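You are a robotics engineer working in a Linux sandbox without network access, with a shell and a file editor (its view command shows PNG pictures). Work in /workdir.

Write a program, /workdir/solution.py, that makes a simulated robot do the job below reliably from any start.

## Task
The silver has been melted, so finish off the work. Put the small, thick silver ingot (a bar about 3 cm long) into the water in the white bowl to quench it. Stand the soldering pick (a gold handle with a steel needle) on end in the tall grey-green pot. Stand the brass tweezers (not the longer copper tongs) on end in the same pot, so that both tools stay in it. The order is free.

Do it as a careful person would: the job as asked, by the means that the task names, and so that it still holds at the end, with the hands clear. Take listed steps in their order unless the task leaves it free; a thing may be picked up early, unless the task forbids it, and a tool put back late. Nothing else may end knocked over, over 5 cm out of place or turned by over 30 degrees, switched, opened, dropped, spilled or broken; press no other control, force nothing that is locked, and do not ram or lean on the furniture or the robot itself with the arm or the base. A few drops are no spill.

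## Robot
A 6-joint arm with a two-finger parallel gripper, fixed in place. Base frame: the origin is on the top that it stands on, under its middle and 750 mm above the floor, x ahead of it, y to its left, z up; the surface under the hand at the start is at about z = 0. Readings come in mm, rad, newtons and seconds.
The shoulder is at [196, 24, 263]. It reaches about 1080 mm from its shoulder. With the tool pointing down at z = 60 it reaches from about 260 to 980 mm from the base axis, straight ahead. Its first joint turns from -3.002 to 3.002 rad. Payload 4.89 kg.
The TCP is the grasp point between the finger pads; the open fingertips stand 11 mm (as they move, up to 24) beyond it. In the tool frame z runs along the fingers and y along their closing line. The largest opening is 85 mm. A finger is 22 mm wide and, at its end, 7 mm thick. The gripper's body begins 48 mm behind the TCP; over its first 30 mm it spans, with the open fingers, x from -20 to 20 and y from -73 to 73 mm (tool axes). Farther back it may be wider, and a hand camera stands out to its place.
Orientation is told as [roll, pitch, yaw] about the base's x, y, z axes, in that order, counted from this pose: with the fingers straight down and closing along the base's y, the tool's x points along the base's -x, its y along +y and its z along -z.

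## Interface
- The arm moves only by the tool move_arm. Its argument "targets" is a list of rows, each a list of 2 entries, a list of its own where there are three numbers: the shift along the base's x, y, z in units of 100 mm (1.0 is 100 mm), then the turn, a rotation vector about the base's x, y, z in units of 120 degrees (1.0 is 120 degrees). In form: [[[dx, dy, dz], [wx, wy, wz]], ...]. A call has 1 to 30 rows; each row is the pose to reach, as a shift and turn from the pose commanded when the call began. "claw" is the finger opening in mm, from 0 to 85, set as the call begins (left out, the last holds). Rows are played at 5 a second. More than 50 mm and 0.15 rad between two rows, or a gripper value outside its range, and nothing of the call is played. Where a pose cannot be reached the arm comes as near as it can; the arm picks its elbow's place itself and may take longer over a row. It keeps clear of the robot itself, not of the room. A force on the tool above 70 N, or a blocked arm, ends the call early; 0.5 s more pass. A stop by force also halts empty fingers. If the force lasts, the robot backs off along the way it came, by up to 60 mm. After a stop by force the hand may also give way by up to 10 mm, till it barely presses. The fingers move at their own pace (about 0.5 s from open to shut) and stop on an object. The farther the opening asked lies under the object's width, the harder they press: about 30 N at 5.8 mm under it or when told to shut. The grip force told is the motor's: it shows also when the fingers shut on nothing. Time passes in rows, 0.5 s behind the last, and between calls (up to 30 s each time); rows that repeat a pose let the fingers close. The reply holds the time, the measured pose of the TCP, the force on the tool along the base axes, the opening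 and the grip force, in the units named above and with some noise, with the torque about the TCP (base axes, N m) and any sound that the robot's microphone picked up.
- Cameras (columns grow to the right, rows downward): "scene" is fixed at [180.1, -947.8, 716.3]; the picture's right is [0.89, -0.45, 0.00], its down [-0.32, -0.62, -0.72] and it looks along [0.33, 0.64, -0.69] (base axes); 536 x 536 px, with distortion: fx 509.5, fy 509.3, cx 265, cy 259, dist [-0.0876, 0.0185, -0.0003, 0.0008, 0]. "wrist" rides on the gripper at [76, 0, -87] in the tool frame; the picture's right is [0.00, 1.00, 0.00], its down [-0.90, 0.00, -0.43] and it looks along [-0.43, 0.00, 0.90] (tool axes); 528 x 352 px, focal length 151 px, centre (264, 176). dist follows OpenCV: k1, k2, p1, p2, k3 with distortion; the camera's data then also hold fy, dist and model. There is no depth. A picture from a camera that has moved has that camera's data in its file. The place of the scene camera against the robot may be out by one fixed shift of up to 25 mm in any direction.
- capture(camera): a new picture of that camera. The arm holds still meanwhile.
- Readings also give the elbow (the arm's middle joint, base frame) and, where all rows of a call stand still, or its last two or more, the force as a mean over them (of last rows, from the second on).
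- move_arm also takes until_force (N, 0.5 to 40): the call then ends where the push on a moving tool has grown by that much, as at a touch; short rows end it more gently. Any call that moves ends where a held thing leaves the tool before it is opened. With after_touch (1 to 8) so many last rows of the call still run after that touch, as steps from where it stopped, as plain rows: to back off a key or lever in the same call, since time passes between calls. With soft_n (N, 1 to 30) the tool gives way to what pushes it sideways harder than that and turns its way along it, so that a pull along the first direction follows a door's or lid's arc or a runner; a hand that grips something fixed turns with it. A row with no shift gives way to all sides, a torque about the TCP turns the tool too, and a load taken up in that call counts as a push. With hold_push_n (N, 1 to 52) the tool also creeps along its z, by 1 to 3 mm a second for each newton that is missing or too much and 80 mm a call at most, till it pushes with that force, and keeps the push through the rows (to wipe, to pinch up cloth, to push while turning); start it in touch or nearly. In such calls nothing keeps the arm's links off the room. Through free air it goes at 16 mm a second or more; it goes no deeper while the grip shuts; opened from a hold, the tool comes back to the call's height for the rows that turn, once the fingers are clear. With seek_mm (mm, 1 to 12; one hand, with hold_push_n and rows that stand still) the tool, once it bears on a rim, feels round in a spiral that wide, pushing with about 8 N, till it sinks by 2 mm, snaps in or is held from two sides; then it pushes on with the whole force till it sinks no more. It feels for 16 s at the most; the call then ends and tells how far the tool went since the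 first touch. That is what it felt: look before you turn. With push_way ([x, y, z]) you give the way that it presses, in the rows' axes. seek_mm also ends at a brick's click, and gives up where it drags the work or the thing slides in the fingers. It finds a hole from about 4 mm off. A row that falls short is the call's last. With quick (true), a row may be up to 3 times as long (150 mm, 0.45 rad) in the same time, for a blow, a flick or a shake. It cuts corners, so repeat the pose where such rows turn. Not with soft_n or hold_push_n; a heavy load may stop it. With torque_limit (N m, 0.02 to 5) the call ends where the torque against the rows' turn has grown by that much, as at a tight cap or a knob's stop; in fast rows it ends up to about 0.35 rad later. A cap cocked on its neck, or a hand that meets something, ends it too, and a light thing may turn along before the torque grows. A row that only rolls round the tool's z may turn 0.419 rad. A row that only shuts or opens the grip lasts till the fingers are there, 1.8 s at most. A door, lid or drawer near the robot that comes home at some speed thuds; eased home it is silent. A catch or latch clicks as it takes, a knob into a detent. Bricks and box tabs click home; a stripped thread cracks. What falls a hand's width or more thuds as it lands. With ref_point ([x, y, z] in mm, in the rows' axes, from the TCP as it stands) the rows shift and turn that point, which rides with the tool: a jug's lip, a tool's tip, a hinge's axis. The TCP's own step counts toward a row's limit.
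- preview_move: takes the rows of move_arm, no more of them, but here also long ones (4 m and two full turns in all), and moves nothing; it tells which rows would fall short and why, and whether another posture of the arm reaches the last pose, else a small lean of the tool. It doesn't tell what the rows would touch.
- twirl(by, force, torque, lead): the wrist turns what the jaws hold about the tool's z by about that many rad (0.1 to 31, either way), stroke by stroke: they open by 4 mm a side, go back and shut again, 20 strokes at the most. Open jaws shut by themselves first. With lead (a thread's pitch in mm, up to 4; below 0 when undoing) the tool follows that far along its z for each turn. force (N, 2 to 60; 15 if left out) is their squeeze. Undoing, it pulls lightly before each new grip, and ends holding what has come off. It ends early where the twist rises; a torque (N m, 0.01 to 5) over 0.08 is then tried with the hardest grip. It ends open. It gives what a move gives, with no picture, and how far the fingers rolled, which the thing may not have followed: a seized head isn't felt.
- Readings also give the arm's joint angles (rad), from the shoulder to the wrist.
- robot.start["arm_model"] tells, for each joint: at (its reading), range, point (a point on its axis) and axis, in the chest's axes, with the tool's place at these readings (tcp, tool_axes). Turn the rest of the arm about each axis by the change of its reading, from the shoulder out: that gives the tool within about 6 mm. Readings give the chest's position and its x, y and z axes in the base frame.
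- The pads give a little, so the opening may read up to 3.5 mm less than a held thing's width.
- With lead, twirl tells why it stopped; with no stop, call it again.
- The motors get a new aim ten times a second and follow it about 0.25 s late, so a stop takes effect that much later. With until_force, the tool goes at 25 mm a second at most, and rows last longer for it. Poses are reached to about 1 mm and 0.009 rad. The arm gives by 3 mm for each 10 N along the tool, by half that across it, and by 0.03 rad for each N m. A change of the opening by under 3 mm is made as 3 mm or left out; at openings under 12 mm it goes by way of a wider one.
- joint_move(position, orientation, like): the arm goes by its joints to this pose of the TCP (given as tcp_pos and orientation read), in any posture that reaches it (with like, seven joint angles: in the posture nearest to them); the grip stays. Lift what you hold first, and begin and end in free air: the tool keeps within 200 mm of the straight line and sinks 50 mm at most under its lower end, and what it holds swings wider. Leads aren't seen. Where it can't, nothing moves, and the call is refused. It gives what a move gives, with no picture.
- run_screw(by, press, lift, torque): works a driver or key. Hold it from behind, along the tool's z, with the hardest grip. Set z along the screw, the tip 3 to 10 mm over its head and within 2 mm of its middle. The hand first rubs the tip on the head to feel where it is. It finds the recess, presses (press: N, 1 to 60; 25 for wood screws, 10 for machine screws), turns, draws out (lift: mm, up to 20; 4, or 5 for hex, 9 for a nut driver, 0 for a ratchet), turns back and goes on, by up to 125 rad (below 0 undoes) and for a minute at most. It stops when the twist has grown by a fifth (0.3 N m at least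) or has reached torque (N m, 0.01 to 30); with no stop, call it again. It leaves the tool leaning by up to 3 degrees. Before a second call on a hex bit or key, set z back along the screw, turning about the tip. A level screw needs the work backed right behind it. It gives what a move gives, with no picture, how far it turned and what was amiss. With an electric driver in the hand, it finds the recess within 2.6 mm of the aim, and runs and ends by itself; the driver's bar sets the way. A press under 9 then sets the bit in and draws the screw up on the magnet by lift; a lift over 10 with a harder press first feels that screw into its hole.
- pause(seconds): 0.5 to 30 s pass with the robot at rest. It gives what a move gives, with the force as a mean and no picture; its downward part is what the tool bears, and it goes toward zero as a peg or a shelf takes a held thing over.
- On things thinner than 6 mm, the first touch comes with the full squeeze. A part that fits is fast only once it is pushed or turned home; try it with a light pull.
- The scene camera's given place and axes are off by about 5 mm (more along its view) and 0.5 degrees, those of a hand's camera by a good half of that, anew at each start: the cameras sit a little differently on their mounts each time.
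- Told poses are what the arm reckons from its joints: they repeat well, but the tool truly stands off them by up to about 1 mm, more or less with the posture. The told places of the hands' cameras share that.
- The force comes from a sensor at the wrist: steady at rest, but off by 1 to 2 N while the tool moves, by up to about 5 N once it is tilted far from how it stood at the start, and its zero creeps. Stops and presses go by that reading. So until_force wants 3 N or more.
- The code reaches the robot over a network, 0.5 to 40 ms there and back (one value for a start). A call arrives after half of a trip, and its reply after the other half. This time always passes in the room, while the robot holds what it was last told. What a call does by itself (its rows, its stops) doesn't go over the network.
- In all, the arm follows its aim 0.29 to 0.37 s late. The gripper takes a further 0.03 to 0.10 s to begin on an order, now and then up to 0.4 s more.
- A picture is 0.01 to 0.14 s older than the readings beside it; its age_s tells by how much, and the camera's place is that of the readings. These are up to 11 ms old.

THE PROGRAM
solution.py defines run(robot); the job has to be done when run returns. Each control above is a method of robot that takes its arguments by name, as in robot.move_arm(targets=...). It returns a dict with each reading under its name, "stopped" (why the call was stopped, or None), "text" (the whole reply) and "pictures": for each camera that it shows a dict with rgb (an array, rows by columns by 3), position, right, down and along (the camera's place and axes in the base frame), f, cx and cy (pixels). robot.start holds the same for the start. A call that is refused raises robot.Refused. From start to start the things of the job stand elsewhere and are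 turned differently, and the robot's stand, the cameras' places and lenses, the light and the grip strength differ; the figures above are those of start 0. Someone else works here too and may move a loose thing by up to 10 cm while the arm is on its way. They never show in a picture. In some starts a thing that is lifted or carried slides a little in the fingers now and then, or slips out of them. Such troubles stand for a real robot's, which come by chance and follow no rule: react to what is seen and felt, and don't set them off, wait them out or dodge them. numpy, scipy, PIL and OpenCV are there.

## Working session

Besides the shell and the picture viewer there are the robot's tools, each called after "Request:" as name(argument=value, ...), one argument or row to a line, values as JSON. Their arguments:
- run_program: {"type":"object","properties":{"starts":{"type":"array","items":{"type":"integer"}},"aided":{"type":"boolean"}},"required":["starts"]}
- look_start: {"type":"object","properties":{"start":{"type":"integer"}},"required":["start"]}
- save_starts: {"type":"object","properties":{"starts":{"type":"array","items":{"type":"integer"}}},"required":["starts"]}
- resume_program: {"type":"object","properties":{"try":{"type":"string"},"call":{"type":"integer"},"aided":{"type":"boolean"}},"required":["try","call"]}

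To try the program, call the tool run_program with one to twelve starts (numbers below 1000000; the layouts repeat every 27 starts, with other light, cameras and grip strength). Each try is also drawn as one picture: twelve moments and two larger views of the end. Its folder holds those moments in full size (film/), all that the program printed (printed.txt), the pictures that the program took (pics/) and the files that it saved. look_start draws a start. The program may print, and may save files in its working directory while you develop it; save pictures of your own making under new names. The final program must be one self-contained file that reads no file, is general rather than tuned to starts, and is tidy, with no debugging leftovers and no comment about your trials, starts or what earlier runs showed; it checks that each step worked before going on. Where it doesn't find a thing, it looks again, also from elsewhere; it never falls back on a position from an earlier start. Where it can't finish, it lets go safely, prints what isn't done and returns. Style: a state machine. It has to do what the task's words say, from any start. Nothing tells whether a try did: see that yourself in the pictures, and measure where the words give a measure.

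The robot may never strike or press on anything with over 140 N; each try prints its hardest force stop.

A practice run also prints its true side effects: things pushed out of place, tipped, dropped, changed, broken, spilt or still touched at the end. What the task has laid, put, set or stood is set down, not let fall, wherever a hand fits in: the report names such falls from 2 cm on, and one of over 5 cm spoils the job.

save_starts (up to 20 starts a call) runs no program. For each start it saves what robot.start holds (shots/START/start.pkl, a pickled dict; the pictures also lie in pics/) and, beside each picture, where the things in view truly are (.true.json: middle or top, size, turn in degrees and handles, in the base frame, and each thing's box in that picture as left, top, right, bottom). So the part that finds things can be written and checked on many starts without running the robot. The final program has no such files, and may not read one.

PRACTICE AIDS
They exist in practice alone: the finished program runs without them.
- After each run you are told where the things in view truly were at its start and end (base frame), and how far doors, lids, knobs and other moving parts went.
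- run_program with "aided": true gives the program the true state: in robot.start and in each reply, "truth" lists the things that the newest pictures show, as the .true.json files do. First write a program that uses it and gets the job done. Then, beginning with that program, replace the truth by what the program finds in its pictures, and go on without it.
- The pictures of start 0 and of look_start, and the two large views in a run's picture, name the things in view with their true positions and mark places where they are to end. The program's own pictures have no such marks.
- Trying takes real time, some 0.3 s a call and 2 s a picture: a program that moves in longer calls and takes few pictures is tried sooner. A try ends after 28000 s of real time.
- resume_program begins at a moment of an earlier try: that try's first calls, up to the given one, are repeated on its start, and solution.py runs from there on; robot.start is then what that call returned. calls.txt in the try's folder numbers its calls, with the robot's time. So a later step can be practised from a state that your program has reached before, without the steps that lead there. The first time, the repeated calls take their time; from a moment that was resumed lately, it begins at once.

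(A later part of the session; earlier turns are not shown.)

```bash
cd /workdir && cat src/a_head.py src/b_arm.py src/c_view.py
```

```text
"""Quench the silver ingot, and stand the soldering pick and the brass tweezers in the pot.

A state machine drives the job. Things are found by their size, shape and colour in pictures
that are laid onto level planes; a height map from wrist-camera stereo keeps the hand clear of
everything else. Lengths are in mm, angles in rad, places in the base frame.
"""
import copy
import enum
import functools
import itertools
import math
from dataclasses import dataclass, replace

import cv2
import numpy as np
from scipy import ndimage, optimize
from scipy.spatial import KDTree
from scipy.spatial.transform import Rotation

rad = math.radians
UP = np.array([0.0, 0.0, 1.0])


# ---------------------------------------------------------------- geometry and the arm

CAMERA = np.array([76.0, 0.0, -87.0])       # the wrist camera, in the tool frame


def wrap(angle):
    return (angle + math.pi) % (2 * math.pi) - math.pi


def heading(angle):
    return np.array([math.cos(angle), math.sin(angle), 0.0])


def circle(radius, count):
    return radius * np.array([heading(2 * math.pi * i / count) for i in range(count)])


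def spot(xy, z=0.0):
    return np.array([xy[0], xy[1], z], float)


def apart(a, b):
    """Level distance between two places."""
    return math.hypot(a[0] - b[0], a[1] - b[1])


def rotation(vector):
    return cv2.Rodrigues(np.asarray(vector, float))[0]


def tool_axes(yaw, pitch):
    """Axes (columns) of a tool with a level closing line; pitch > 0 raises the camera's side."""
    return rotation(UP * yaw) @ rotation([0.0, pitch, 0.0]) @ np.diag([-1.0, 1.0, -1.0])


@dataclass(frozen=True)
class Pose:
    place: np.ndarray
    yaw: float
    pitch: float

    @staticmethod
    def putting(point, target, yaw, pitch):
        """The pose that puts a point of the tool frame at target."""
        return Pose(np.asarray(target, float) - tool_axes(yaw, pitch) @ point, yaw, pitch)

    @property
    def axes(self):
        return tool_axes(self.yaw, self.pitch)

    def to_base(self, points):
        return self.place + np.asarray(points) @ self.axes.T

    def to_tool(self, points):
        return (np.asarray(points) - self.place) @ self.axes

    def shifted(self, by):
        return replace(self, place=self.place + by)

    def backed(self, by):
        return self.shifted(-by * self.axes[:, 2])

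    def at_height(self, z):
        return replace(self, place=spot(self.place, z))

    def wound_like(self, other):
        """The same pose, with its yaw within half a turn of the other's."""
        return replace(self, yaw=other.yaw + wrap(self.yaw - other.yaw))

    def way_to(self, other, step, turn=0.13):
        """Evenly spaced poses up to other, at most step (mm) and turn (rad) apart."""
        shift, yaw, pitch = other.place - self.place, other.yaw - self.yaw, other.pitch - self.pitch
        count = max(1, math.ceil(max(np.linalg.norm(shift) / step, math.hypot(yaw, pitch) / turn)))
        return [Pose(self.place + shift * s, self.yaw + yaw * s, self.pitch + pitch * s)
                for s in np.arange(1, count + 1) / count]


def fingertip(opening):
    """How far the fingertips stand beyond the TCP: they swing on links 57 mm long."""
    return 24.0 - 57.0 + math.sqrt(57.0 ** 2 - (opening / 2 - 5.0) ** 2)


def hand_parts(opening):
    """The hand as lofted boxes: each part is a list of (x0, x1, y0, y1, z) in the tool frame."""
    gap, tip, knuckle = opening / 2, fingertip(opening), 63.0 + 0.12 * opening
    parts = [[(-20, 20, -20, 20, -52), (-28, 28, -42, 42, -85), (-38, 38, -38, 38, -100)]]
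    for side in (-1, 1):
        finger = [(-11, 11, gap, gap + 7, tip), (-11, 11, gap, gap + 12, tip - 40)]
        linkage = [(-17, 17, gap, gap + 24, tip - 44),
                   (-19, 19, 0.25 * gap + 4, knuckle, -62 - 0.12 * opening),
                   (-19, 19, 4, knuckle - 4, -90)]
        parts += [[(x0, x1, side * y0, side * y1, z) for x0, x1, y0, y1, z in part]
                  for part in (finger, linkage)]
    return parts


HAND_BACK = [[(-38, 38, -38, 38, -100), (-38, 38, -38, 38, -200)],      # body
                 [(-57, -36, -16, 16, -84), (-57, -36, -16, 16, -130)],     # plug
                 [(66, 98, -15, 15, -84), (62, 98, -15, 15, -122)],         # camera
                 [(-60, 60, -60, 60, -200), (-60, 60, -60, 60, -280)]]      # wrist


@functools.cache
def hand_points(opening):
    """Points on the skin of the hand, some 8 mm apart, in the tool frame."""
    points = []
    for part in hand_parts(opening) + HAND_BACK:
        for near, far in zip(part, part[1:]):
            for x0, x1, y0, y1, z in np.linspace(near, far, int(abs(far[4] - near[4]) / 8) + 2):
                points += [(x, y, z) for x in np.linspace(x0, x1, int(abs(x1 - x0) / 8) + 2)
                           for y in (y0, y1)]
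                points += [(x, y, z) for y in np.linspace(y0, y1, int(abs(y1 - y0) / 8) + 2)
                           for x in (x0, x1)]
    return np.array(points)


class Chain:
    """The arm's joints: tells whether, and in what posture, it reaches a pose."""

    def __init__(self, start):
        model = start["arm_model"]
        origin, chest = np.array(start["chest position"]), np.array(start["chest axes"])
        self.used = [i for i, axis in enumerate(model["axis"]) if np.linalg.norm(axis) > 0.5]
        self.home = np.array(model["at"])[self.used]
        self.low, self.high = np.array(model["range"])[self.used].T
        self.points = origin + np.array(model["point"])[self.used] @ chest
        self.axes = np.array(model["axis"])[self.used] @ chest
        self.axes /= np.linalg.norm(self.axes, axis=1, keepdims=True)
        self.tcp = origin + np.array(model["tcp"]) @ chest
        self.tool = (np.array(model["tool_axes"]) @ chest).T
        self.home_yaw = math.atan2(-self.tool[0, 1], self.tool[1, 1])

    def forward(self, angles):
        """The joints' points and axes, the TCP and the tool's axes."""
        turn, shift, points, axes = np.eye(3), np.zeros(3), [], []
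        for point, axis, angle in zip(self.points, self.axes, angles - self.home):
            points.append(turn @ point + shift)
            axes.append(turn @ axis)
            turn = turn @ rotation(axis * angle)
            shift = points[-1] - turn @ point
        return np.array(points), np.array(axes), turn @ self.tcp + shift, turn @ self.tool

    def bearing(self, place):
        return math.atan2(place[1] - self.points[0][1], place[0] - self.points[0][0])

    def solve(self, pose, margin=0.25):
        """Joint angles for a pose, or None. The last joint follows the yaw without wrapping."""
        swing = wrap(self.bearing(pose.place) - self.bearing(self.tcp))
        angles, goal = self.home.copy(), pose.axes
        angles[0] += swing
        angles[-1] += swing - (pose.yaw - self.home_yaw)
        for _ in range(30):
            points, axes, tcp, tool = self.forward(angles)
            error = np.r_[pose.place - tcp, 300 * cv2.Rodrigues(goal @ tool.T)[0].ravel()]
            if np.abs(error).max() < 1.0:
                spare = np.minimum(angles - self.low, self.high - angles)
                return angles if spare[:-1].min() > margin and spare[-1] > 0.5 * margin else None
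            jacobian = np.vstack([np.cross(axes, tcp - points).T, 300 * axes.T])
            change = np.linalg.solve(jacobian.T @ jacobian + 100 * np.eye(6), jacobian.T @ error)
            angles += change / max(1.0, np.abs(change).max() / 0.35)
        return None

    def reachable(self, pose):
        """The same pose with its yaw wound so that the arm reaches it, or None."""
        middle = self.home_yaw + self.home[-1] + wrap(self.bearing(pose.place) - self.bearing(self.tcp))
        nearest = wrap(pose.yaw - middle)
        windings = [nearest] + ([nearest - math.copysign(2 * math.pi, nearest)] if abs(nearest) > 2.4 else [])
        for winding in windings:
            wound = replace(pose, yaw=middle + winding)
            if self.solve(wound) is not None:
                return wound
        return None

    def wrist_points(self, poses):
        """Points along the forearm and the wrist in these poses; None unless the arm reaches them all
        without winding its last joint round."""
        last = self.reachable(poses[-1])
        postures = [None] if last is None else [self.solve(pose.wound_like(last), 0.12) for pose in poses]
        if any(angles is None for angles in postures):
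            return None
        joints = np.array([self.forward(angles)[0] for angles in postures])
        return np.linspace(joints[:, 2:4], joints[:, 3:5], 8).reshape(-1, 3)


class Setback(Exception):
    """A step didn't come off as planned."""


class NoWay(Setback):
    """The hand can't be brought to a place; nothing has moved."""


class Slipped(Setback):
    """The held thing has left the fingers."""


class Arm:
    """Moves the tool between poses, and keeps the last readings."""

    def __init__(self, robot):
        self.robot = robot
        self.chain = Chain(robot.start)
        self.pose = Pose(np.zeros(3), self.chain.home_yaw, 0.0)
        self.adopt(robot.start)

    def adopt(self, reading):
        self.opening = reading["opening"]
        self.axes = Rotation.from_euler("xyz", reading["orientation"]).as_matrix() @ tool_axes(0.0, 0.0)
        yaw = self.pose.yaw + wrap(math.atan2(-self.axes[0, 1], self.axes[1, 1]) - self.pose.yaw)
        self.pose = Pose(np.array(reading["tcp_pos"], float), yaw, math.atan2(self.axes[2, 0], -self.axes[2, 2]))

    def rows(self, poses):
        return [[((pose.place - self.pose.place) / 100).tolist(),
                 (Rotation.from_matrix(pose.axes @ self.axes.T).as_rotvec() / rad(120)).tolist()] for pose in poses]

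    def gets_to(self, *poses):
        """Whether the arm would get over the first pose and on through them all without meeting
        the robot itself. One call's rows can't turn by more than half a turn."""
        start = self.pose
        top = max(start.place[2], poses[0].place[2])
        stops = [replace(pose, yaw=np.clip(pose.yaw, start.yaw - 3.0, start.yaw + 3.0))
                 for pose in (start, start.at_height(top), poses[0].at_height(top), *poses)]
        way = [pose for one, other in zip(stops, stops[1:]) for pose in one.way_to(other, 150.0, 0.6)]
        try:
            return "would meet" not in self.robot.preview_move(targets=self.rows(way[:30]))["text"]
        except self.robot.Refused:
            return False

    def play(self, poses, **options):
        """Runs through the poses and comes to rest. Returns why it stopped early, or None."""
        for first in range(0, len(poses), 24):
            part = poses[first:first + 24]
            try:
                reading = self.robot.move_arm(targets=self.rows(part + part[-1:]), **options)
            except self.robot.Refused as refusal:
                raise Setback(f"a move was refused: {refusal}") from refusal
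            self.adopt(reading)
            if "left the tool" in (reading["stopped"] or ""):
                raise Slipped("it slipped out of the fingers")
            if "out of reach" in reading["text"]:
                raise Setback("a pose was out of reach")
            if reading["stopped"]:
                return reading["stopped"]
        return None

    def move(self, goal, step=40.0, **options):
        stopped = self.play(self.pose.way_to(goal, step), **options)
        if stopped:
            raise Setback(stopped)

    def ease(self, goal):
        """Goes slowly to goal. Returns whether the tool touched something."""
        return bool(self.play(self.pose.way_to(goal, 10.0), until_force=4.0))

    def feel(self, near, far):
        """Goes slowly to near and creeps on to far. Returns whether the tool touched something."""
        return self.ease(near) or bool(self.play(near.way_to(far, 2.0), until_force=3.5))

    def grip(self, opening):
        """Sets the fingers, and waits for them."""
        self.play([self.pose] * 4, claw=opening)


# ---------------------------------------------------------------- pictures

@dataclass(frozen=True)
class Grid:
    """A level raster round a middle: its columns run along heading(yaw), its rows to the left of it."""
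    middle: np.ndarray
    yaw: float
    length: float
    width: float
    pitch: float

    @property
    def shape(self):
        return 2 * int(self.width / self.pitch / 2) + 1, 2 * int(self.length / self.pitch / 2) + 1

    def place(self, row, column, z=0.0):
        along = (np.asarray(column) - self.shape[1] // 2) * self.pitch
        across = (np.asarray(row) - self.shape[0] // 2) * self.pitch
        cos, sin = math.cos(self.yaw), math.sin(self.yaw)
        x, y = self.middle[0] + along * cos - across * sin, self.middle[1] + along * sin + across * cos
        return np.stack([x, y, np.zeros_like(x) + z], axis=-1)

    def places(self, z=0.0):
        return self.place(*np.indices(self.shape), z)

    def distances(self, place):
        return np.linalg.norm(self.places()[..., :2] - place[:2], axis=-1)

    def index(self, places):
        """Row and column (not rounded) of places."""
        x, y = places[..., 0] - self.middle[0], places[..., 1] - self.middle[1]
        cos, sin = math.cos(self.yaw), math.sin(self.yaw)
        return ((y * cos - x * sin) / self.pitch + self.shape[0] // 2,
                (x * cos + y * sin) / self.pitch + self.shape[1] // 2)

    def read(self, image, places, outside=np.nan):
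        """The values of an image on this grid at places."""
        return ndimage.map_coordinates(image, self.index(places), order=0, cval=outside)


class View:
    """One picture with its camera. What the hand covers of a wrist picture is masked out."""

    def __init__(self, picture, opening=None):
        self.rgb = np.asarray(picture["rgb"], np.float32)
        self.eye = np.array(picture["position"], float)
        self.axes = np.array([picture["right"], picture["down"], picture["along"]], float).T
        self.focal = np.array([picture["f"], picture.get("fy", picture["f"])], float)
        self.centre = np.array([picture["cx"], picture["cy"]], float)
        self.dist = picture.get("dist")
        self.clear = np.ones(self.rgb.shape[:2], np.uint8)
        if opening is not None:
            self.mask_hand(opening)

    def mask_hand(self, opening):
        axes = np.array([[0.0, -0.903, -0.43], [1.0, 0.0, 0.0], [0.0, -0.43, 0.903]])
        for part in hand_parts(opening):
            for near, far in zip(part, part[1:]):
                corners = np.array([(x, y, z) for x0, x1, y0, y1, z in (near, far)
                                    for x in (x0, x1) for y in (y0, y1)])
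                seen = (corners - CAMERA) @ axes
                pixels = self.centre + self.focal * seen[:, :2] / np.maximum(seen[:, 2:], 5.0)
                cv2.fillConvexPoly(self.clear, cv2.convexHull(pixels.round().astype(np.int32)), 0)
        self.clear = cv2.erode(self.clear, np.ones((7, 7), np.uint8))

    def mask_bar(self, points):
        """Masks out a bar that runs through these places."""
        for point, pixel in zip(points, self.pixels(points)):
            radius = 3 + 10 * self.focal[0] / np.linalg.norm(point - self.eye)
            cv2.circle(self.clear, pixel.round().astype(int).tolist(), round(radius), 0, -1)

    def remounted(self, error):
        """This view with the camera shifted and turned by error (six numbers, in its own axes)."""
        view = copy.copy(self)
        view.eye, view.axes = self.eye + self.axes @ error[:3], self.axes @ rotation(error[3:])
        return view

    def pixels(self, places):
        seen = (np.asarray(places, float) - self.eye) @ self.axes
        ahead = seen[..., 2:] > 0.2 * np.linalg.norm(seen, axis=-1, keepdims=True)
        flat = seen[..., :2] / np.where(ahead, seen[..., 2:], 1.0)
        if self.dist is not None:
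            k1, k2, p1, p2, k3 = self.dist
            x, y = flat[..., 0], flat[..., 1]
            r = np.minimum(x * x + y * y, 1.0)
            gain = 1 + r * (k1 + r * (k2 + r * k3))
            flat = np.stack([x * gain + 2 * p1 * x * y + p2 * (r + 2 * x * x),
                             y * gain + 2 * p2 * x * y + p1 * (r + 2 * y * y)], axis=-1)
        return np.where(ahead, self.centre + self.focal * flat, -10.0).astype(np.float32)

    def sample(self, places):
        """The colours at a two-dimensional array of places, and which of them the picture shows."""
        pixels = self.pixels(places)
        colours = cv2.remap(self.rgb, pixels, None, cv2.INTER_CUBIC, borderMode=cv2.BORDER_REPLICATE)
        return np.clip(colours, 0, 255), cv2.remap(self.clear, pixels, None, cv2.INTER_NEAREST) > 0

    def slide(self, places, z):
        """Where the lines of sight through places cross the height z."""
        rays = np.asarray(places, float) - self.eye
        return self.eye + rays * ((z - self.eye[2]) / rays[..., 2])[..., None]


def pair_heights(first, second, grid):
    """Heights of what first sees in the direction of each table cell; the views differ by a level shift."""
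    shift = second.eye - first.eye
    baseline, eye = math.hypot(shift[0], shift[1]), first.eye[2]
    rows = Grid(first.eye, math.atan2(shift[1], shift[0]), grid.length + 300, grid.width, grid.pitch)
    (left, left_seen), (right, right_seen) = (view.sample(rows.places()) for view in (first, second))
    least = -int(0.8 * baseline / rows.pitch)
    count = 16 * math.ceil((2.0 * baseline / rows.pitch - least) / 16)
    matcher = cv2.StereoSGBM_create(least, count, 5, P1=600, P2=2400, disp12MaxDiff=1, preFilterCap=31,
                                    uniquenessRatio=8, speckleWindowSize=30, speckleRange=1,
                                    mode=cv2.STEREO_SGBM_MODE_HH)
    disparity = matcher.compute(*((255 * (image / 255) ** 0.6).astype(np.uint8) for image in (left, right))) / 16
    row, column = np.indices(disparity.shape)
    column = np.clip(np.round(column - disparity).astype(int), 0, disparity.shape[1] - 1)
    good = (disparity >= least) & left_seen & right_seen[row, column]
    parallax = np.where(good, disparity * rows.pitch, np.nan)
    return rows.read(eye * parallax / (baseline + parallax), grid.places())


class Scan:
    """Three views from the corners of a level L, and the heights that both pairs agree on."""

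    def __init__(self, views):
        self.views = views
        self.grid = Grid(views[0].eye, 0.0, 900.0, 900.0, 2.0)
        first, second = (pair_heights(views[0], other, self.grid) for other in views[1:])
        mean = (first + second) / 2
        self.heights = np.where((np.abs(first - second) < 12) | (np.maximum(first, second) < -40), mean, np.nan)

    def heights_towards(self, places):
        """The height of what the first view shows in the direction of places; NaN if not measured."""
        return self.grid.read(self.heights, self.views[0].slide(places, 0.0))

    def points(self):
        known = np.isfinite(self.heights)
        return self.views[0].slide(self.grid.places()[known], np.maximum(self.heights[known], -30.0))


def table_matches(first, second):
    """Pairs of places at which two scans show the same mark on the table."""
    grid = Grid((first.views[0].eye + second.views[0].eye) / 2, 0.0, 700.0, 700.0, 1.5)
    places, usable, images = grid.places(), True, []
    for scan in (first, second):
        light = traits(scan.views[:1], grid, 0.0)["light"]
        flat = np.isfinite(light) & ~(np.abs(scan.heights_towards(places)) > 15)
        usable = usable & ndimage.binary_erosion(flat, iterations=12)
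        light = cv2.GaussianBlur(np.nan_to_num(light, nan=4.5).astype(np.float32), None, 1.0)
        images.append(np.tanh(12 * (light - cv2.GaussianBlur(light, None, 4.0))))
    usable[:28], usable[-28:], usable[:, :28], usable[:, -28:] = False, False, False, False
    corners = cv2.goodFeaturesToTrack(images[0], 250, 0.005, 10, mask=usable.astype(np.uint8), blockSize=9)
    pairs = []
    for column, row in [] if corners is None else corners[:, 0].astype(int):
        patch = images[0][row - 10:row + 11, column - 10:column + 11]
        match = cv2.matchTemplate(images[1][row - 28:row + 29, column - 28:column + 29], patch, cv2.TM_CCOEFF_NORMED)
        if match.max() > 0.7:
            match = cv2.resize(match, None, fx=5, fy=5, interpolation=cv2.INTER_CUBIC)
            shift = (np.array(np.unravel_index(match.argmax(), match.shape)) - 92) / 5
            pairs.append((grid.place(row, column), grid.place(row + shift[0], column + shift[1])))
    return np.array(pairs).reshape(-1, 2, 3)


def mounting_error(links):
    """The wrist camera's shift and turn on its mount that best reconcile (view, view, matches) links."""
    spread = np.array([3.0, 3.0, 5.0, 0.006, 0.006, 0.006])

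    def on_table(view, places, error):
        true = view.remounted(error)
        return true.slide(true.eye + (places - view.eye) @ view.axes @ true.axes.T, 0.0)[:, :2]

    def misfit(scaled):
        error = scaled * spread
        gaps = [(on_table(first, pairs[:, 0], error) - on_table(second, pairs[:, 1], error))
                * first.eye[2] / first.remounted(error).eye[2] for first, second, pairs in links]
        return np.r_[np.concatenate(gaps).ravel(), scaled]

    scaled = np.zeros(6)
    for tolerance in (5.0, 1.0):
        scaled = optimize.least_squares(misfit, scaled, bounds=(-4, 4), loss="cauchy", f_scale=tolerance).x
    return scaled * spread
```

```bash
cd /workdir && cat src/d_find.py
```

```text
# ---------------------------------------------------------------- finding things

@dataclass(frozen=True)
class Sighting:
    """A thing's middle, at the height at which it was matched, and how well it matched (0 to 1)."""
    place: np.ndarray
    yaw: float
    score: float
    look: tuple = None


def traits(views, grid, z):
    """Maps of colour traits on the level z, as the mean of the views; NaN where none of them sees."""
    places, total, count = grid.places(z), 0.0, 0.0
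    for view in views:
        colours, seen = view.sample(places)
        red, green, blue = np.moveaxis(np.log(colours + 10.0), -1, 0)
        light, gold = (red + green + blue) / 3, (red + green) / 2 - blue
        streaks = sum(weight * np.abs(trait - cv2.GaussianBlur(trait, None, 2.5 / grid.pitch))
                      for trait, weight in ((light, 1.0), (gold, 1.5)))
        total = total + np.array([light, gold, green - red, streaks]) * seen
        count = count + seen.astype(np.float32)
    light, gold, green, streaks = np.where(count > 0, total / np.maximum(count, 1), np.nan)
    return {"light": light, "gold": gold, "green": green, "streaks": np.sqrt(streaks),
            "lustre": gold + 0.25 * light, "silver": 0.3 * light - 0.8 * gold + 0.5 * green}


def standing_out(trait, grid):
    """A trait less its median over the surroundings; 0 where it isn't seen."""
    seen = np.isfinite(trait)
    if not seen.any():
        return np.zeros(trait.shape, np.float32)
    filled = trait[tuple(ndimage.distance_transform_edt(~seen, return_distances=False, return_indices=True))]
    filled = filled - np.median(filled)
    levels = np.clip(np.round(128 + 100 * filled), 0, 255).astype(np.uint8)
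    background = (cv2.medianBlur(levels, 2 * int(20 / grid.pitch) + 1) - 128.0) / 100
    return ((filled - background) * seen).astype(np.float32)


def peaks(scores, grid, radius):
    """Rows and columns of the highest local maxima within a radius of the grid's middle."""
    scores = scores * (grid.distances(grid.middle) <= radius)
    rows, columns = np.nonzero((scores == ndimage.maximum_filter(scores, int(28 / grid.pitch) + 1)) & (scores > 0.3))
    return [(rows[i], columns[i]) for i in np.argsort(-scores[rows, columns])[:40]]


@dataclass(frozen=True)
class Stroke:
    """A trait's pattern on a bar, as stations (along, inner, outer, strength): between the inner
    and the outer distance from the bar's axis, the trait stands out by that strength."""
    trait: str
    weight: float
    margin: float
    stations: tuple

    @functools.cache
    def pattern(self, pitch):
        """The pattern as an image of mean 0, and the columns from the bar's middle to the image's."""
        along, inner, outer, strength = np.array(self.stations, float).T
        offset = round(along[[0, -1]].mean() / pitch)
        window = Grid(spot((offset * pitch, 0)), 0.0, np.ptp(along) + 2 * self.margin, 25.0, pitch)
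        u, v = window.places()[..., 0], np.abs(window.places()[..., 1])
        inside = np.minimum(np.interp(u, along, outer) - v, v - np.interp(u, along, inner))
        image = np.interp(u, along, strength, 0, 0) * np.clip(0.5 + inside / pitch, 0, 1)
        image = cv2.GaussianBlur(image.astype(np.float32), None, 1.2 / pitch)
        return image - image.mean(), offset

    def scores(self, maps, grid):
        """How well the pattern fits, for a bar along the columns with its middle at each cell."""
        pattern, offset = self.pattern(grid.pitch)
        limit, size = 1.6 * max(abs(station[3]) for station in self.stations), pattern.shape[::-1]
        image = np.roll(np.clip(maps[self.trait], -limit, limit), -offset, axis=1)
        match = cv2.filter2D(image, -1, pattern / pattern.size)
        energy = cv2.blur(image * image, size) - cv2.blur(image, size) ** 2
        gain = np.clip(match / pattern.var(), 0.6, 1.5)
        return 2 * gain * match / (energy + gain * gain * pattern.var())


@dataclass(frozen=True)
class Bar:
    """A thing to be picked up. Its yaw points to the pick's needle or the tweezers' tips."""
    name: str
    length: float
    levels: tuple           # heights at which to search, the likeliest first
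    looks: tuple            # one tuple of strokes for each way that it can lie
    tints: tuple            # (trait, least, most): how far it stands out from its ground
    least_score: float
    sure_score: float
    widths: tuple           # (least, most) that the shut fingers read on it

    @property
    def step(self):
        return rad(6 if self.length > 100 else 15)

    def support(self, sighting):
        """The height of what it lies on."""
        return max(0.0, sighting.place[2] - 12.0)

    def outline(self, sighting):
        along, across = heading(sighting.yaw) * self.length, heading(sighting.yaw + rad(90)) * 12
        return np.array([sighting.place + u * along + v * across
                         for u in np.linspace(-0.35, 0.25, 7) for v in (-1, 0, 1)])

    def overlap(self, one, other):
        offset = one.place - other.place
        return (abs(offset @ heading(other.yaw + rad(90))) < 12 and abs(offset @ heading(other.yaw)) < 0.6 * self.length
                and (self.length < 100 or abs(math.sin(one.yaw - other.yaw)) < 0.35))

    def fits(self, views, grid, z, looks, turns, keep=True):
        """For each cell: the best score of the looks when turned against the grid, its turn and its look."""
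        maps = traits(views, grid, z)
        for trait, _, most in self.tints:
            keep = keep & ~ndimage.binary_dilation(standing_out(maps[trait], grid) > most + 0.12,
                                                   iterations=round(2.0 / grid.pitch))
        maps = {name: standing_out(maps[name], grid) * keep for name in {stroke.trait for stroke in sum(looks, ())}}
        size, middle = grid.shape[::-1], (grid.shape[1] // 2, grid.shape[0] // 2)
        best = np.zeros((3,) + grid.shape, np.float32)
        for turn in turns:
            warp = cv2.getRotationMatrix2D(middle, math.degrees(turn), 1.0)
            turned = {name: cv2.warpAffine(image, warp, size) for name, image in maps.items()}
            for number, look in enumerate(looks):
                scores = sum(stroke.weight * stroke.scores(turned, grid) for stroke in look)
                scores = cv2.warpAffine(scores, warp, size, flags=cv2.INTER_LINEAR | cv2.WARP_INVERSE_MAP)
                better = scores > best[0]
                best[0][better], best[1][better], best[2][better] = scores[better], turn, number
        return best

    def candidates(self, views, middle, radius, z, scan=None):
        size = 2 * radius + self.length + 30
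        grid = Grid(middle, 0.0, size, size, 2.0)
        keep = True if scan is None else ~(np.abs(scan.heights_towards(grid.places(z)) - z) > 35)
        looks = [(replace(look[0], weight=1.0),) for look in self.looks]
        scores, turns, _ = self.fits(views, grid, z, looks, np.arange(0, 2 * math.pi, self.step), keep)
        return [Sighting(grid.place(*cell, z), turns[cell], scores[cell]) for cell in peaks(scores, grid, radius)]

    def refine(self, views, rough):
        """The best fit near a rough sighting, with the bar either way round."""
        slack, z = 0.3 * self.length, rough.place[2]
        grid = Grid(rough.place, rough.yaw, self.length + 2 * slack + 40, 60.0, 0.7)
        turns = np.linspace(-0.7, 0.7, 13) * self.step
        scores, turns, looks = self.fits(views, grid, z, self.looks, np.r_[turns, turns + math.pi])
        across, along = np.abs(np.indices(grid.shape) - np.array(grid.shape)[:, None, None] // 2) * grid.pitch
        cell = np.unravel_index(np.argmax(scores * (across <= 10) * (along <= slack)), grid.shape)
        found = Sighting(grid.place(*cell, z), wrap(rough.yaw + turns[cell]), 0.0, self.looks[int(looks[cell])])
        return replace(found, score=scores[cell] * self.likelihood(views, found))

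    def likelihood(self, views, sighting):
        """0 for the wrong tint; less than 1 for a doubtful outline."""
        grid = Grid(sighting.place - 0.15 * self.length * heading(sighting.yaw), sighting.yaw,
                    0.65 * self.length, 60.0, 1.0)
        maps = traits(views, grid, sighting.place[2])
        for trait, least, most in self.tints:
            ridge = ndimage.uniform_filter(standing_out(maps[trait], grid), (3, 5))[25:36].max(axis=0)
            if not ridge.any() or not least <= np.median(ridge[ridge != 0]) <= most:
                return 0.0
        doubt = self.outline_doubt(views, sighting, maps)
        return 1.0 - 0.25 * np.clip(doubt, 0, 1)

    def outline_doubt(self, views, sighting, maps):
        """A block stands out from its ground on all four sides."""
        grid = Grid(sighting.place, sighting.yaw, 50.0, 50.0, 1.0)
        silver = np.nan_to_num(traits(views, grid, sighting.place[2])["silver"])
        half_length, edges = round(sighting.look[0].stations[-1][0]), []
        for turn in range(4):
            reach, half = (half_length, 5) if turn % 2 else (7, half_length - 2)
            side = np.rot90(silver, turn)[25:, 25 - half:26 + half]
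            edges.append(max(np.percentile(side[at - 3:at - 1].mean(axis=0) - side[at + 2:at + 4].mean(axis=0), 25)
                             for at in range(reach - 2, reach + 3)))
        return 1.0 - min(edges) / 0.16


@dataclass(frozen=True)
class Tool(Bar):
    """A bar that is to stand in the pot, with its heavier or its pointed end down."""
    foot_side: int          # 1 if the end that its yaw points to goes down, else -1
    reaches: tuple          # distances from the foot at which it can be held to stand it up
    shaft: float            # length of its gold part
    glow: float             # how much more golden than its background that part looks

    def support(self, sighting):
        return max(0.0, sighting.place[2] - 5.0)

    def outline_doubt(self, views, sighting, maps):
        """A tool has like ground on its two sides, which the edge of something hasn't."""
        steps = (maps["light"][10:18] - maps["light"][43:51]).ravel()
        step = abs(np.median(steps[np.isfinite(steps)])) if np.isfinite(steps).any() else 0.0
        return (step - 0.3) / 0.4


@dataclass(frozen=True)
class Vessel:
    """A round vessel, known by its rim. Each cue (trait, radius, other radius, scale) says that all
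    the way round the trait is stronger at the one radius than at the other."""
    name: str
    radius: float
    height: float
    floor: float
    cues: tuple
    least_score: float
    sure_score: float

    @property
    def levels(self):
        return (self.height,)

    def outline(self, sighting):
        return sighting.place + circle(self.radius - 2, 24)

    def overlap(self, one, other):
        return apart(one.place, other.place) < self.radius

    def scores(self, views, middle, radius, pitch):
        size = 2 * (radius + self.radius + 15)
        grid = Grid(middle, 0.0, size, size, pitch)
        maps = {name: cv2.GaussianBlur(trait, None, 1.0 / pitch)
                for name, trait in traits(views, grid, self.height).items()}
        total, seen = 0.0, 0.0
        for turn in range(0, 360, 10):
            way = heading(rad(turn))[1::-1] / pitch
            for trait, one, other, scale in self.cues:
                first, second = (np.roll(maps[trait], np.round(-way * r).astype(int), (0, 1)) for r in (one, other))
                total = total + np.nan_to_num((first - second) / (np.abs(first - second) + scale))
                seen = seen + np.isfinite(first - second)
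        return grid, total / np.maximum(seen, 0.7 * 36 * len(self.cues))

    def candidates(self, views, middle, radius, z, scan=None):
        grid, scores = self.scores(views, middle, radius, 2.0)
        return [Sighting(grid.place(*cell, z), 0.0, scores[cell]) for cell in peaks(scores, grid, radius)]

    def refine(self, views, rough):
        grid, scores = self.scores(views, rough.place, 8.0, 0.5)
        cells = peaks(scores, grid, 8.0)
        return Sighting(grid.place(*cells[0], self.height), 0.0, scores[cells[0]]) if cells else replace(rough, score=0.0)


def sightings(thing, views, middle, radius, z, scan=None):
    """Fits of a thing round a place, the best first. A scan's heights weed out look-alikes."""
    roughs = []
    for rough in thing.candidates(views, middle, radius, z, scan):
        if scan is not None:
            rough = on_its_top(rough, scan) if thing is INGOT else at_its_level(thing, rough, scan)
        if rough and len(roughs) < 6 and not any(thing.overlap(rough, other) for other in roughs):
            roughs.append(rough)
    return sorted((thing.refine(views, rough) for rough in roughs), key=lambda sighting: -sighting.score)


def at_its_level(thing, rough, scan):
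    """The sighting, if most of what was measured there stands as high as the thing should."""
    misses = np.abs(scan.heights_towards(thing.outline(rough)) - rough.place[2])
    return rough if np.sum(misses < 17) > max(5, 3 * np.sum(misses >= 17)) else None


def on_its_top(rough, scan):
    """A small thing's sighting moved to the measured height of its top; None if it is no bump."""
    ring = np.array([heading(rough.yaw) * math.cos(turn) * 27 + heading(rough.yaw + rad(90)) * math.sin(turn) * 20
                     for turn in np.arange(24) * rad(15)])
    top, around = (scan.heights_towards(rough.place + np.vstack([ring * scale for scale in scales]))
                   for scales in ((0.1, 0.3), (1.0, 1.5)))
    top, around = top[np.isfinite(top)], around[np.isfinite(around)]
    if min(len(top), len(around)) < 12 or np.median(top) - np.median(around) < 3.5:
        return None
    return replace(rough, place=scan.views[0].slide(rough.place, max(np.median(top), 12.0)))


ON_EDGE = (Stroke("gold", 0.6, 12, ((-67, -1, 1.5, 0.13), (-25, -1, 2.5, 0.17), (0, 1, 4.5, 0.23),
                                    (25, 2, 6, 0.13), (67, 3.5, 6, 0.05))),
           Stroke("streaks", 0.4, 12, ((-67, -1, 2.5, 0.25), (0, -1, 6, 0.28), (67, 2, 7, 0.18))))
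LYING_FLAT = (Stroke("gold", 0.57, 12, ((-67, -1, 4.5, 0.26), (5, -1, 6, 0.28), (35, -1, 4, 0.2), (67, -1, 1, 0.1))),
              Stroke("streaks", 0.38, 12, ((-67, 1, 7, 0.22), (5, 2, 8, 0.2), (35, 0, 6, 0.15), (67, -1, 2.5, 0.15))))
HANDLE_AND_NEEDLE = (Stroke("gold", 0.85, 15, ((-83, -1, 4, 0.6), (35, -1, 4, 0.7), (42, -1, 3, 0.2))),
                     Stroke("streaks", 0.1, 0, ((49, -1, 2, 0.12), (81, -1, 2, 0.12))),
                     Stroke("light", 0.05, 0, ((-83, -1, 4, -0.6), (-10, -1, 4, -0.4), (0, -1, 4, 0.0),
                                               (42, -1, 4, 0.1))))
LYING_BLOCK = (Stroke("silver", 1.0, 6, ((-15, -1, 7, 0.3), (15, -1, 7, 0.3))),)
STANDING_BLOCK = (Stroke("silver", 0.85, 8, ((-7, -1, 6.5, 0.3), (7, -1, 6.5, 0.3))),)

INGOT = Bar("silver ingot", length=30.0, levels=(22.0, 70.0), looks=(LYING_BLOCK, STANDING_BLOCK),
            tints=(("green", -0.05, 0.3), ("light", 0.0, 9.0)), least_score=0.62, sure_score=0.8, widths=(9.0, 17.0))
TWEEZERS = Tool("brass tweezers", length=134.0, levels=(5.0, 35.0, 75.0), looks=(ON_EDGE, LYING_FLAT),
                tints=(("lustre", -0.03, 0.25),), least_score=0.48, sure_score=0.66, widths=(0.8, 12.0),
                foot_side=1, reaches=(114.0, 106.0, 121.0), shaft=128.0, glow=0.25)
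PICK = Tool("soldering pick", length=166.0, levels=(4.0, 35.0, 75.0), looks=(HANDLE_AND_NEEDLE,),
            tints=(("lustre", 0.23, 9.0),), least_score=0.55, sure_score=0.7, widths=(5.0, 9.5),
            foot_side=-1, reaches=(105.0, 99.0, 110.0), shaft=116.0, glow=0.9)
POT = Vessel("grey-green pot", radius=29.0, height=85.0, floor=4.0, least_score=0.5, sure_score=0.6,
             cues=(("light", 27, 21, 0.3), ("green", 17, 36, 0.08), ("green", 26, 34, 0.05)))
BOWL = Vessel("white bowl", radius=52.0, height=46.0, floor=5.0, least_score=0.42, sure_score=0.55,
              cues=(("light", 49, 55, 0.15), ("light", 48, 35, 0.2), ("green", 44, 58, 0.04)))


def lies_in_water(views, bowl):
    """Whether the ingot's two long edges show on the bowl's smooth floor."""
    for turn in range(0, 180, 10):
        grid = Grid(bowl.place, rad(turn), 100.0, 100.0, 1.0)
        light = ndimage.correlate1d(traits(views, grid, 16.0)["light"], np.full(23, 1 / 23), axis=1)
        at = {offset: np.roll(light, offset, axis=0) for offset in (-13, -9, -5, 5, 9, 13)}
        edges = np.minimum(*(at[5 * s] - at[9 * s] - np.maximum(at[9 * s] - at[13 * s], 0) for s in (-1, 1)))
        if np.any(edges[grid.distances(bowl.place) < 22] > 0.08):
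            return True
    return False


def crosses_mouth(view, pot, foot, yaw):
    """Whether a held tool, dipped into the pot, shows as a line in front of its smooth inside."""
    across = heading(yaw + rad(90))
    grid = Grid(pot.place + ((foot - pot.place) @ across) * across + 3 * heading(yaw), yaw, 16.0, 19.0, 0.5)
    maps, kernel = traits([view], grid, POT.height), np.r_[-0.5, np.zeros(4), 1.0, np.zeros(4), -0.5]
    ridge = sum(weight * np.abs(ndimage.correlate1d(maps[name].mean(axis=1), kernel, mode="nearest"))
                for name, weight in (("light", 1.0), ("green", 3.0)))
    inside = ndimage.binary_erosion(np.all(grid.distances(pot.place) < 20, axis=1), iterations=3)
    return bool(np.any(ridge[inside] > 0.2))


def stands_in_pot(views, pot, tool):
    """Where, from the pot's middle, a tool that stands on its floor leans on the rim; None if no such band shows."""
    feet = spot(pot.place, POT.floor) + np.vstack([circle(r, n) for r, n in ((0, 1), (8, 8), (15, 14), (21, 20))])
    rims = pot.place + circle(21, 48)
    feet, rims = np.repeat(feet, len(rims), axis=0), np.tile(rims, (len(feet), 1))
    ways = (rims - feet) / np.linalg.norm(rims - feet, axis=1, keepdims=True)
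    lines = feet[:, None] + ways[:, None] * np.linspace(tool.shaft - 60, tool.shaft, 16)[:, None]
    total, count = 0.0, 0
    for view in views:
        aside = np.cross(ways[:, None], lines - view.eye)
        aside *= 8 / np.linalg.norm(aside, axis=-1, keepdims=True)
        colours, seen = zip(*(view.sample(lines + side * aside) for side in (0, 1, -1)))
        red, green, blue = np.moveaxis(np.log(np.array(colours) + 10.0), -1, 0)
        middle, left, right = red - blue
        ridge = middle - (left + right) / 2 - 0.3 * np.abs(left - right)
        in_mouth = np.linalg.norm(view.slide(lines, POT.height) - pot.place, axis=-1) < 24
        seen = np.all(seen, axis=0) & (in_mouth | (lines[..., 2] > POT.height))
        total = total + np.sum(np.clip(ridge / tool.glow, -1, 1) * seen, axis=1)
        count = count + seen.sum(axis=1)
    scores = total / np.maximum(count, 10 * len(views))
    return rims[np.argmax(scores)] - pot.place if scores.max() > 0.52 else None
```

```bash
cd /workdir && cat src/e_plan.py src/f_scout.py
```

```text
# ---------------------------------------------------------------- the room, and ways through it

AMPLE = 30.0        # a clearance beyond which more doesn't count
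UNSEEN = 160.0      # how high the things on a bench are taken to be where no scan has shown it
LEAN = rad(12)      # how far a tool leans when it is let go in the pot


class Room:
    """What stands on the table: measured heights (NaN where there are none), and for each cell
    a ceiling above which it has been seen to be free."""

    def __init__(self):
        self.grid = Grid(np.zeros(3), 0.0, 3000.0, 3000.0, 4.0)
        self.heights = np.full(self.grid.shape, np.nan)
        self.ceilings = np.full(self.grid.shape, UNSEEN)

    def add(self, scan):
        """Forgets what the scan sees through, and takes in what it measured."""
        near = self.grid.distances(scan.grid.middle) < 380
        cells, heights, ceilings = np.nonzero(near), self.heights[near], self.ceilings[near]
        behind = scan.heights_towards(self.grid.place(*cells, np.nan_to_num(heights) - 4))
        heights[(heights > 10) & (behind < heights - 4 - np.clip(0.4 * heights, 4, 15))] = np.nan
        for z in range(0, int(UNSEEN), 20):
            free = scan.heights_towards(self.grid.place(*cells, z)) < z - 10
            ceilings[free] = np.minimum(ceilings[free], z)
        self.heights[near], self.ceilings[near] = heights, ceilings
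        points = scan.points()
        points = points[self.grid.read(near, points, outside=False)]
        np.fmax.at(self.heights, tuple(np.round(self.grid.index(points)).astype(int)), points[:, 2])

    def solids(self, middle, radius, floor, vessels):
        """Points that fill whatever may stand higher than floor round a place.
        Each of the vessels, given as (place, radius, height), gets its true shape."""
        unknown = ndimage.grey_opening(np.where(np.isnan(self.heights), self.ceilings, 0.0), 5)
        heights = np.fmax(self.heights, unknown)
        for place, size, height in vessels:
            radii = self.grid.distances(place)
            heights[radii < size + 10] = 0.0
            heights[radii < size] = height
        rows, columns = np.nonzero((heights > floor) & (self.grid.distances(middle) < radius))
        tops = self.grid.place(rows, columns, heights[rows, columns])
        return np.vstack([tops[tops[:, 2] - depth > floor - 10] - UP * depth for depth in range(0, 240, 6)])

    def least_arm_heights(self):
        """How high the middles of the arm's links, 120 mm thick, have to stay over each cell."""
        return ndimage.maximum_filter(np.nan_to_num(self.heights, nan=UNSEEN / 2), 29) + 60.0

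    def free_spots(self, near):
        """Places with bare table all round, the roomiest and nearest first."""
        bare = ndimage.median_filter(np.abs(self.heights) < 10, 3)
        room = ndimage.distance_transform_edt(bare) * self.grid.pitch
        merit = np.minimum(room, 110.0) - 0.15 * self.grid.distances(near)
        rows, columns = np.nonzero((room > 50) & (merit == ndimage.maximum_filter(merit, 7)))
        return [self.grid.place(rows[i], columns[i]) for i in np.argsort(-merit[rows, columns])[:6]]


class Obstacles:
    def __init__(self, points):
        self.tree = KDTree(points, balanced_tree=False)

    def clearance(self, poses, body):
        """The least distance of a body (points in the tool frame) from anything, over the poses."""
        points = np.vstack([pose.to_base(body) for pose in poses])
        return min(AMPLE, self.tree.query(points, distance_upper_bound=AMPLE)[0].min())


def crowding(clearance):
    """The cost of coming so near to something."""
    return (max(0.0, 22.0 - clearance) / 10.0) ** 2


@dataclass(frozen=True)
class Grasp:
    """A way to take a bar: where along it, the hand's yaw against it, and how the hand leans."""
    along: float
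    turn: float
    pitch: float
    opening: float
    cost: float
    crosswise: bool = False     # the ingot is taken by its ends
    to_shift: bool = False      # the tool can't be stood up from this hold, only laid elsewhere

    def pose(self, sighting, z):
        """The pose with the lowest corner of the fingertips at the height z."""
        tip = fingertip(self.opening)
        pad = np.array([-11.0 * np.clip(self.pitch / rad(25), -1, 1), 0.0, tip])
        pose = Pose.putting(pad, sighting.place + self.along * heading(sighting.yaw),
                            sighting.yaw + self.turn, self.pitch)
        return pose.shifted(UP * (z - pose.to_base([(-11, 0, tip), (11, 0, tip)])[:, 2].min()))

    def resembles(self, other):
        return isinstance(other, Grasp) and abs(self.along - other.along) < 18 and self.crosswise == other.crosswise


def grasps(thing, flat=False):
    """Ways to take a thing. Tweezers that lie flat give a hold only where their blades stand apart."""
    if thing is INGOT:
        return [Grasp(0.0, rad(turn), rad(pitch), 42.0 if turn % 180 else 24.0,
                      1.5 * bool(turn % 180) + 0.7 * bool(pitch), crosswise=bool(turn % 180))
                for turn in (0, 90, 180, 270) for pitch in (0, 15, -15)]
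    side, reaches = (-thing.foot_side, (98.0, 103.0)) if flat else (thing.foot_side, thing.reaches)
    leaning = [Grasp(side * (thing.length / 2 - reach), math.pi * (side > 0), rad(pitch), 20.0,
                     abs(pitch - 35) / 30 + 0.4 * bool(number))
               for number, reach in enumerate(reaches) for pitch in (35, 25, 45, 18)]
    upright = [Grasp(along, rad(turn), rad(pitch), 20.0, 3.5 + abs(along + 20) / 60 + pitch / 60, to_shift=True)
               for along in (-60, -40, -20, 0, 20)[3 * flat:] for turn in (0, 180) for pitch in (0, 20, 40)]
    return leaning + upright


def axis_points(bar, sighting):
    """Points along a lying bar."""
    return sighting.place + np.linspace(0.5, -0.5, 31)[:, None] * bar.length * heading(sighting.yaw)


def leaning_points(tool, pot, rim):
    """Points that a tool may take up which leans on the pot's rim, wherever its foot has slid."""
    feet = spot(pot.place, POT.floor) - np.linspace(0.0, 1.1, 5)[:, None] * rim
    ways = pot.place + rim - feet
    ways /= np.linalg.norm(ways, axis=1, keepdims=True)
    return np.linspace(feet, feet + tool.length * ways, 40).reshape(-1, 3)


@dataclass(frozen=True)
class Hold:
    """A thing in the fingers: how wide it reads, and points along its underside in the tool frame."""
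    thing: Bar
    grasp: Grasp
    width: float
    points: np.ndarray

    @property
    def foot(self):
        """The point that is to touch down: the ingot's middle, or a tool's end on the camera's side."""
        return self.points.mean(axis=0) if self.thing is INGOT else self.points[np.argmax(self.points[:, 0])]

    @property
    def body(self):
        """The thing, and the hand as it lets it go."""
        return np.vstack([hand_points(round(self.width + 12)), self.points])

    @property
    def sweep(self):
        """Where the thing may be if it has pivoted between the pads."""
        pads = np.array([0.0, 0.0, fingertip(self.width) - 3.0])
        return np.vstack([pads + (self.points - pads) @ rotation([0.0, rad(droop), 0.0])
                          for droop in range(-8, 37, 4)])

    @property
    def slope(self):
        """The hand's pitch at which a tool lies level."""
        run = self.foot - self.points.mean(axis=0)
        return math.atan2(run[2], run[0])


@dataclass(frozen=True)
class Placing:
    """A way to set the held thing into its vessel: the hand's bearing, and the foot's offset from the middle."""
    yaw: float
    pitch: float
    offset: np.ndarray
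    cost: float

    def pose(self, hold, vessel, z):
        """The pose with the thing's foot at the height z."""
        return Pose.putting(hold.foot, spot(vessel.place + self.offset, z), self.yaw, self.pitch)

    def resembles(self, other):
        return isinstance(other, Placing) and apart(self.offset, other.offset) < 10


def placings(hold, yaw, shared):
    """Ways into the vessel, off its middle if that is shared with another thing.
    Those that turn the hand least from yaw are the cheapest."""
    turns = [rad(turn) for turn in range(-180, 180, 15)]
    if hold.thing is INGOT:
        return [Placing(yaw + turn, rad(pitch), -0.7 * pitch * heading(yaw + turn), 0.2 * abs(turn) + bool(pitch))
                for turn in turns for pitch in (0, 12, -12)]
    offsets = [(-7, 13), (-7, -13), (-15, 0), (-12, 9), (-12, -9)] if shared else [(-7, 0), (-7, 11), (-7, -11)]
    return [Placing(yaw + turn, hold.slope - rad(90) + LEAN, rotation(UP * (yaw + turn)) @ spot(offset),
                    0.2 * abs(turn) + 0.02 * abs(offset[1]))
            for turn in turns for offset in offsets]


@dataclass(frozen=True)
class Berth:
    """A way to lay the held thing down."""
    sighting: Sighting
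    cost: float

    def resembles(self, other):
        return isinstance(other, Berth) and apart(self.sighting.place, other.sighting.place) < 30


# ---------------------------------------------------------------- getting about and looking

TRAVEL_HEIGHT = 215.0       # of the TCP
CLOSE_SCAN = 285.0          # heights of the camera
WIDE_SCAN = 360.0
MOST_SCANS = 20             # in one search
SEARCH_RANGE = 450.0        # from the middle of the work


class Scout:
    """Takes the hand through the room, looks for things, and remembers where they are."""

    def __init__(self, robot):
        self.robot, self.arm, self.room = robot, Arm(robot), Room()
        self.mounting = np.zeros(6)
        self.middle = None
        self.survey_scans = []
        self.seen = {}          # thing: its last sighting, with the score 0 once it is lost
        self.standing = {}      # tool in the pot: where it leans on the rim, from the pot's middle
        self.misses = []        # (thing, place) where the fingers shut on something else or on nothing
        self.hold = None

    def knows(self, thing):
        return thing in self.seen and self.seen[thing].score > 0

    def obstacles(self, middle, radius=400.0, floor=20.0, without=None):
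        """Everything round a place but one thing, and but what is lower than floor."""
        vessels = [(self.seen[vessel].place, vessel.radius, vessel.height * (vessel is not without))
                   for vessel in (BOWL, POT) if self.knows(vessel)]
        if without is INGOT:
            vessels.append((self.seen[INGOT].place, 0.4 * INGOT.length, 0.0))
        points = [self.room.solids(middle, radius, floor, vessels)]
        points += [leaning_points(tool, self.seen[POT], rim) for tool, rim in self.standing.items()]
        points += [axis_points(tool, self.seen[tool]) for tool in (TWEEZERS, PICK)
                   if tool is not without and self.knows(tool)]
        return Obstacles(np.vstack(points))

    def body(self, opening):
        """The hand, with room for what it holds."""
        points = hand_points(round(opening))
        return points if self.hold is None else np.vstack([points, self.hold.sweep])

    def reaches(self, poses, margin=0.05):
        return all(self.arm.chain.solve(pose, margin) is not None for pose in poses)

    def travel(self, goal, opening=None, low=False):
        """Goes up, across at a height that clears everything, and down. The fingers are set on the way."""
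        start = self.arm.pose
        obstacles = self.obstacles((start.place + goal.place) / 2, apart(start.place, goal.place) / 2 + 320)
        body = self.body(max(self.arm.opening, opening or 0.0))
        first = 85.0 if low else max(TRAVEL_HEIGHT, start.place[2])
        for height in [*np.arange(first, 450, 15), *np.arange(first - 15, 84, -15)]:
            rise, over = (pose.at_height(max(height, pose.place[2])) for pose in (start, goal))
            way = rise.way_to(over, 20.0)
            if (obstacles.clearance(way, body) >= (12 if low else 22) and self.reaches(way)
                    and self.arm.gets_to(over, goal)):
                break
        else:
            raise NoWay("there is no clear way")
        if rise.place[2] > start.place[2] + 2:
            self.arm.move(rise)
        self.arm.move(over, **({} if opening is None else {"claw": opening}))
        if opening is not None and abs(self.arm.opening - opening) > 4:
            self.arm.grip(opening)
        if over.place[2] > goal.place[2] + 2:
            self.arm.move(goal)

    def look(self, at_hold=False):
        picture = self.robot.capture(camera="wrist")["pictures"]["wrist"]
        view = View(picture, self.arm.opening).remounted(self.mounting)
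        if self.hold and not at_hold:
            view.mask_bar(self.arm.pose.to_base(self.hold.points))
        return view

    def three_views(self, place, height, yaw):
        """Pictures for a scan, with the camera as near above a place as the arm can bring it."""
        obstacles, body = self.obstacles(place, 600.0), self.body(85.0 if self.hold is None else self.hold.width)
        easier = spot(place) * (600.0 / apart(place, (0, 0)) - 1)
        turns = (0.0, 0.6, -0.6, 1.2, -1.2, 2.0, -2.0, 3.0)
        for pull, lift, turn in itertools.product(np.linspace(0, 1, 11), (0, 35, 70), turns):
            eye = spot(place + pull * easier, height + lift)
            first = self.arm.chain.reachable(Pose.putting(CAMERA, eye, yaw + turn, rad(8)))
            if first is None:
                continue
            poses = [first] + [first.shifted(45 * heading(first.yaw + rad(way))) for way in (90, 180)]
            if self.reaches(poses, 0.2) and obstacles.clearance(poses, body) >= 14 and self.arm.gets_to(*poses):
                break
        else:
            raise NoWay("there is no place to look from")
        self.travel(first, 85.0 if self.hold is None else None)
        views = [self.look()]
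        for pose in poses[1:]:
            self.arm.move(pose, step=25.0)
            views.append(self.look())
        return views

    def scan(self, place, height=CLOSE_SCAN, turn=0.0):
        scan = Scan(self.three_views(place, height, self.arm.pose.yaw + turn))
        self.room.add(scan)
        return scan

    def first_lead(self):
        """Roughly where the work lies, as the scene camera shows it."""
        view = View(self.robot.start["pictures"]["scene"])
        aim = view.slide(view.eye + view.axes[:, 2], 0.0)
        found = [(thing, sightings(thing, [view], aim, 500.0, thing.levels[0])[:1]) for thing in (POT, BOWL, PICK)]
        places = [best.place for thing, fits in found for best in fits if best.score >= thing.least_score]
        return spot(np.median(places + [aim] * (len(places) < 2), axis=0))

    def survey(self):
        """Scans the work from three sides. Marks on the table tell how the camera sits on its mount."""
        self.middle = self.first_lead()
        facing = self.arm.chain.bearing(self.middle)
        scans = [Scan(self.three_views(self.middle - 100 * heading(facing - turn), WIDE_SCAN, facing + turn))
                 for turn in (rad(120), 0.0, rad(-120))]
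        self.mounting = mounting_error([(one.views[0], other.views[0], table_matches(one, other))
                                        for one, other in itertools.combinations(scans, 2)])
        self.survey_scans = [Scan([view.remounted(self.mounting) for view in scan.views]) for scan in scans]
        for scan in self.survey_scans:
            self.room.add(scan)
        found = [max(self.survey_leads(thing), key=lambda fit: fit.score, default=None) for thing in (POT, BOWL, PICK)]
        self.middle = spot(np.mean([fit.place for fit in found if fit] or [self.middle], axis=0))

    def sight(self, thing, scan, middle, radius, levels=1):
        """What could be the thing in a scan, the best first."""
        found = [fit for z in thing.levels[:levels] for fit in sightings(thing, scan.views, middle, radius, z, scan)
                 if fit.score >= thing.least_score - 0.08]
        if isinstance(thing, Tool):
            other = PICK if thing is TWEEZERS else TWEEZERS
            found = [fit for fit in found if other.refine(scan.views, fit).score <= fit.score]
        return sorted(found, key=lambda fit: -fit.score)

    def survey_leads(self, thing):
        """What could be the thing in the scans of the survey."""
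        leads = []
        for scan in self.survey_scans:
            if not any(lead.score >= thing.sure_score for lead in leads):
                leads += self.sight(thing, scan, scan.grid.middle, 300.0)
        return leads

    def find(self, thing, anew=False):
        """Looks for a thing from straight above: where it was last seen, wherever a scan shows its like,
        and in widening rings, for as long as a place promises more than what has been found.
        Returns whether it was found."""
        middle = self.seen[thing].place if thing in self.seen else self.middle
        stations = middle + np.vstack([circle(0, 1), circle(140, 5), circle(320, 9), circle(500, 12)])
        leads = [] if thing in self.seen else self.survey_leads(thing)
        examined, found = [], []

        def merit(fit):
            misses = sum(other is thing and apart(at, fit.place) < 15 for other, at in self.misses)
            return fit.score - 0.0004 * apart(fit.place, middle) - 0.06 * misses

        def visits(place):
            return sum(apart(place, other) < 50 for other in examined)

        for count in range(MOST_SCANS):
            hopes = [(merit(lead) + 0.06 - 0.15 * visits(lead.place), lead.place) for lead in leads]
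            hopes += [(merit(Sighting(place, 0.0, thing.sure_score)) - 0.02 - 0.3 * visits(place), place)
                      for place in stations]
            hope, place = max((pair for pair in hopes if apart(pair[1], self.middle) < SEARCH_RANGE),
                              key=lambda pair: pair[0])
            if any(merit(fit) >= min(hope, thing.sure_score - 0.05) for fit in found):
                break
            turn = rad(70) if visits(place) or (anew and count == 0) else 0.0
            examined.append(place)
            try:
                scan = self.scan(place, turn=turn)
            except NoWay:
                continue
            found += [fit for fit in self.sight(thing, scan, place, 60.0, 3) if fit.score >= thing.least_score]
            if not any(merit(fit) >= thing.sure_score - 0.05 for fit in found):
                leads += self.sight(thing, scan, scan.grid.middle, 260.0, 3 if count else 1)
        self.seen[thing] = max(found, key=merit, default=Sighting(middle, 0.0, 0.0))
        return bool(found)

    def confirm(self, thing):
        """Takes a last look from close by. Returns whether the thing is still where it was seen."""
        old = self.seen[thing]
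        new = thing.refine([self.look()], old)
        turn = wrap(new.yaw - old.yaw)
        if thing is INGOT:
            turn = wrap(2 * turn) / 2
        least = thing.least_score - 0.12 if apart(new.place, old.place) < 10 else old.score - 0.08
        if new.score < least or abs(turn) > rad(30):
            return False
        self.seen[thing] = replace(new, yaw=old.yaw + turn)
        return True
```

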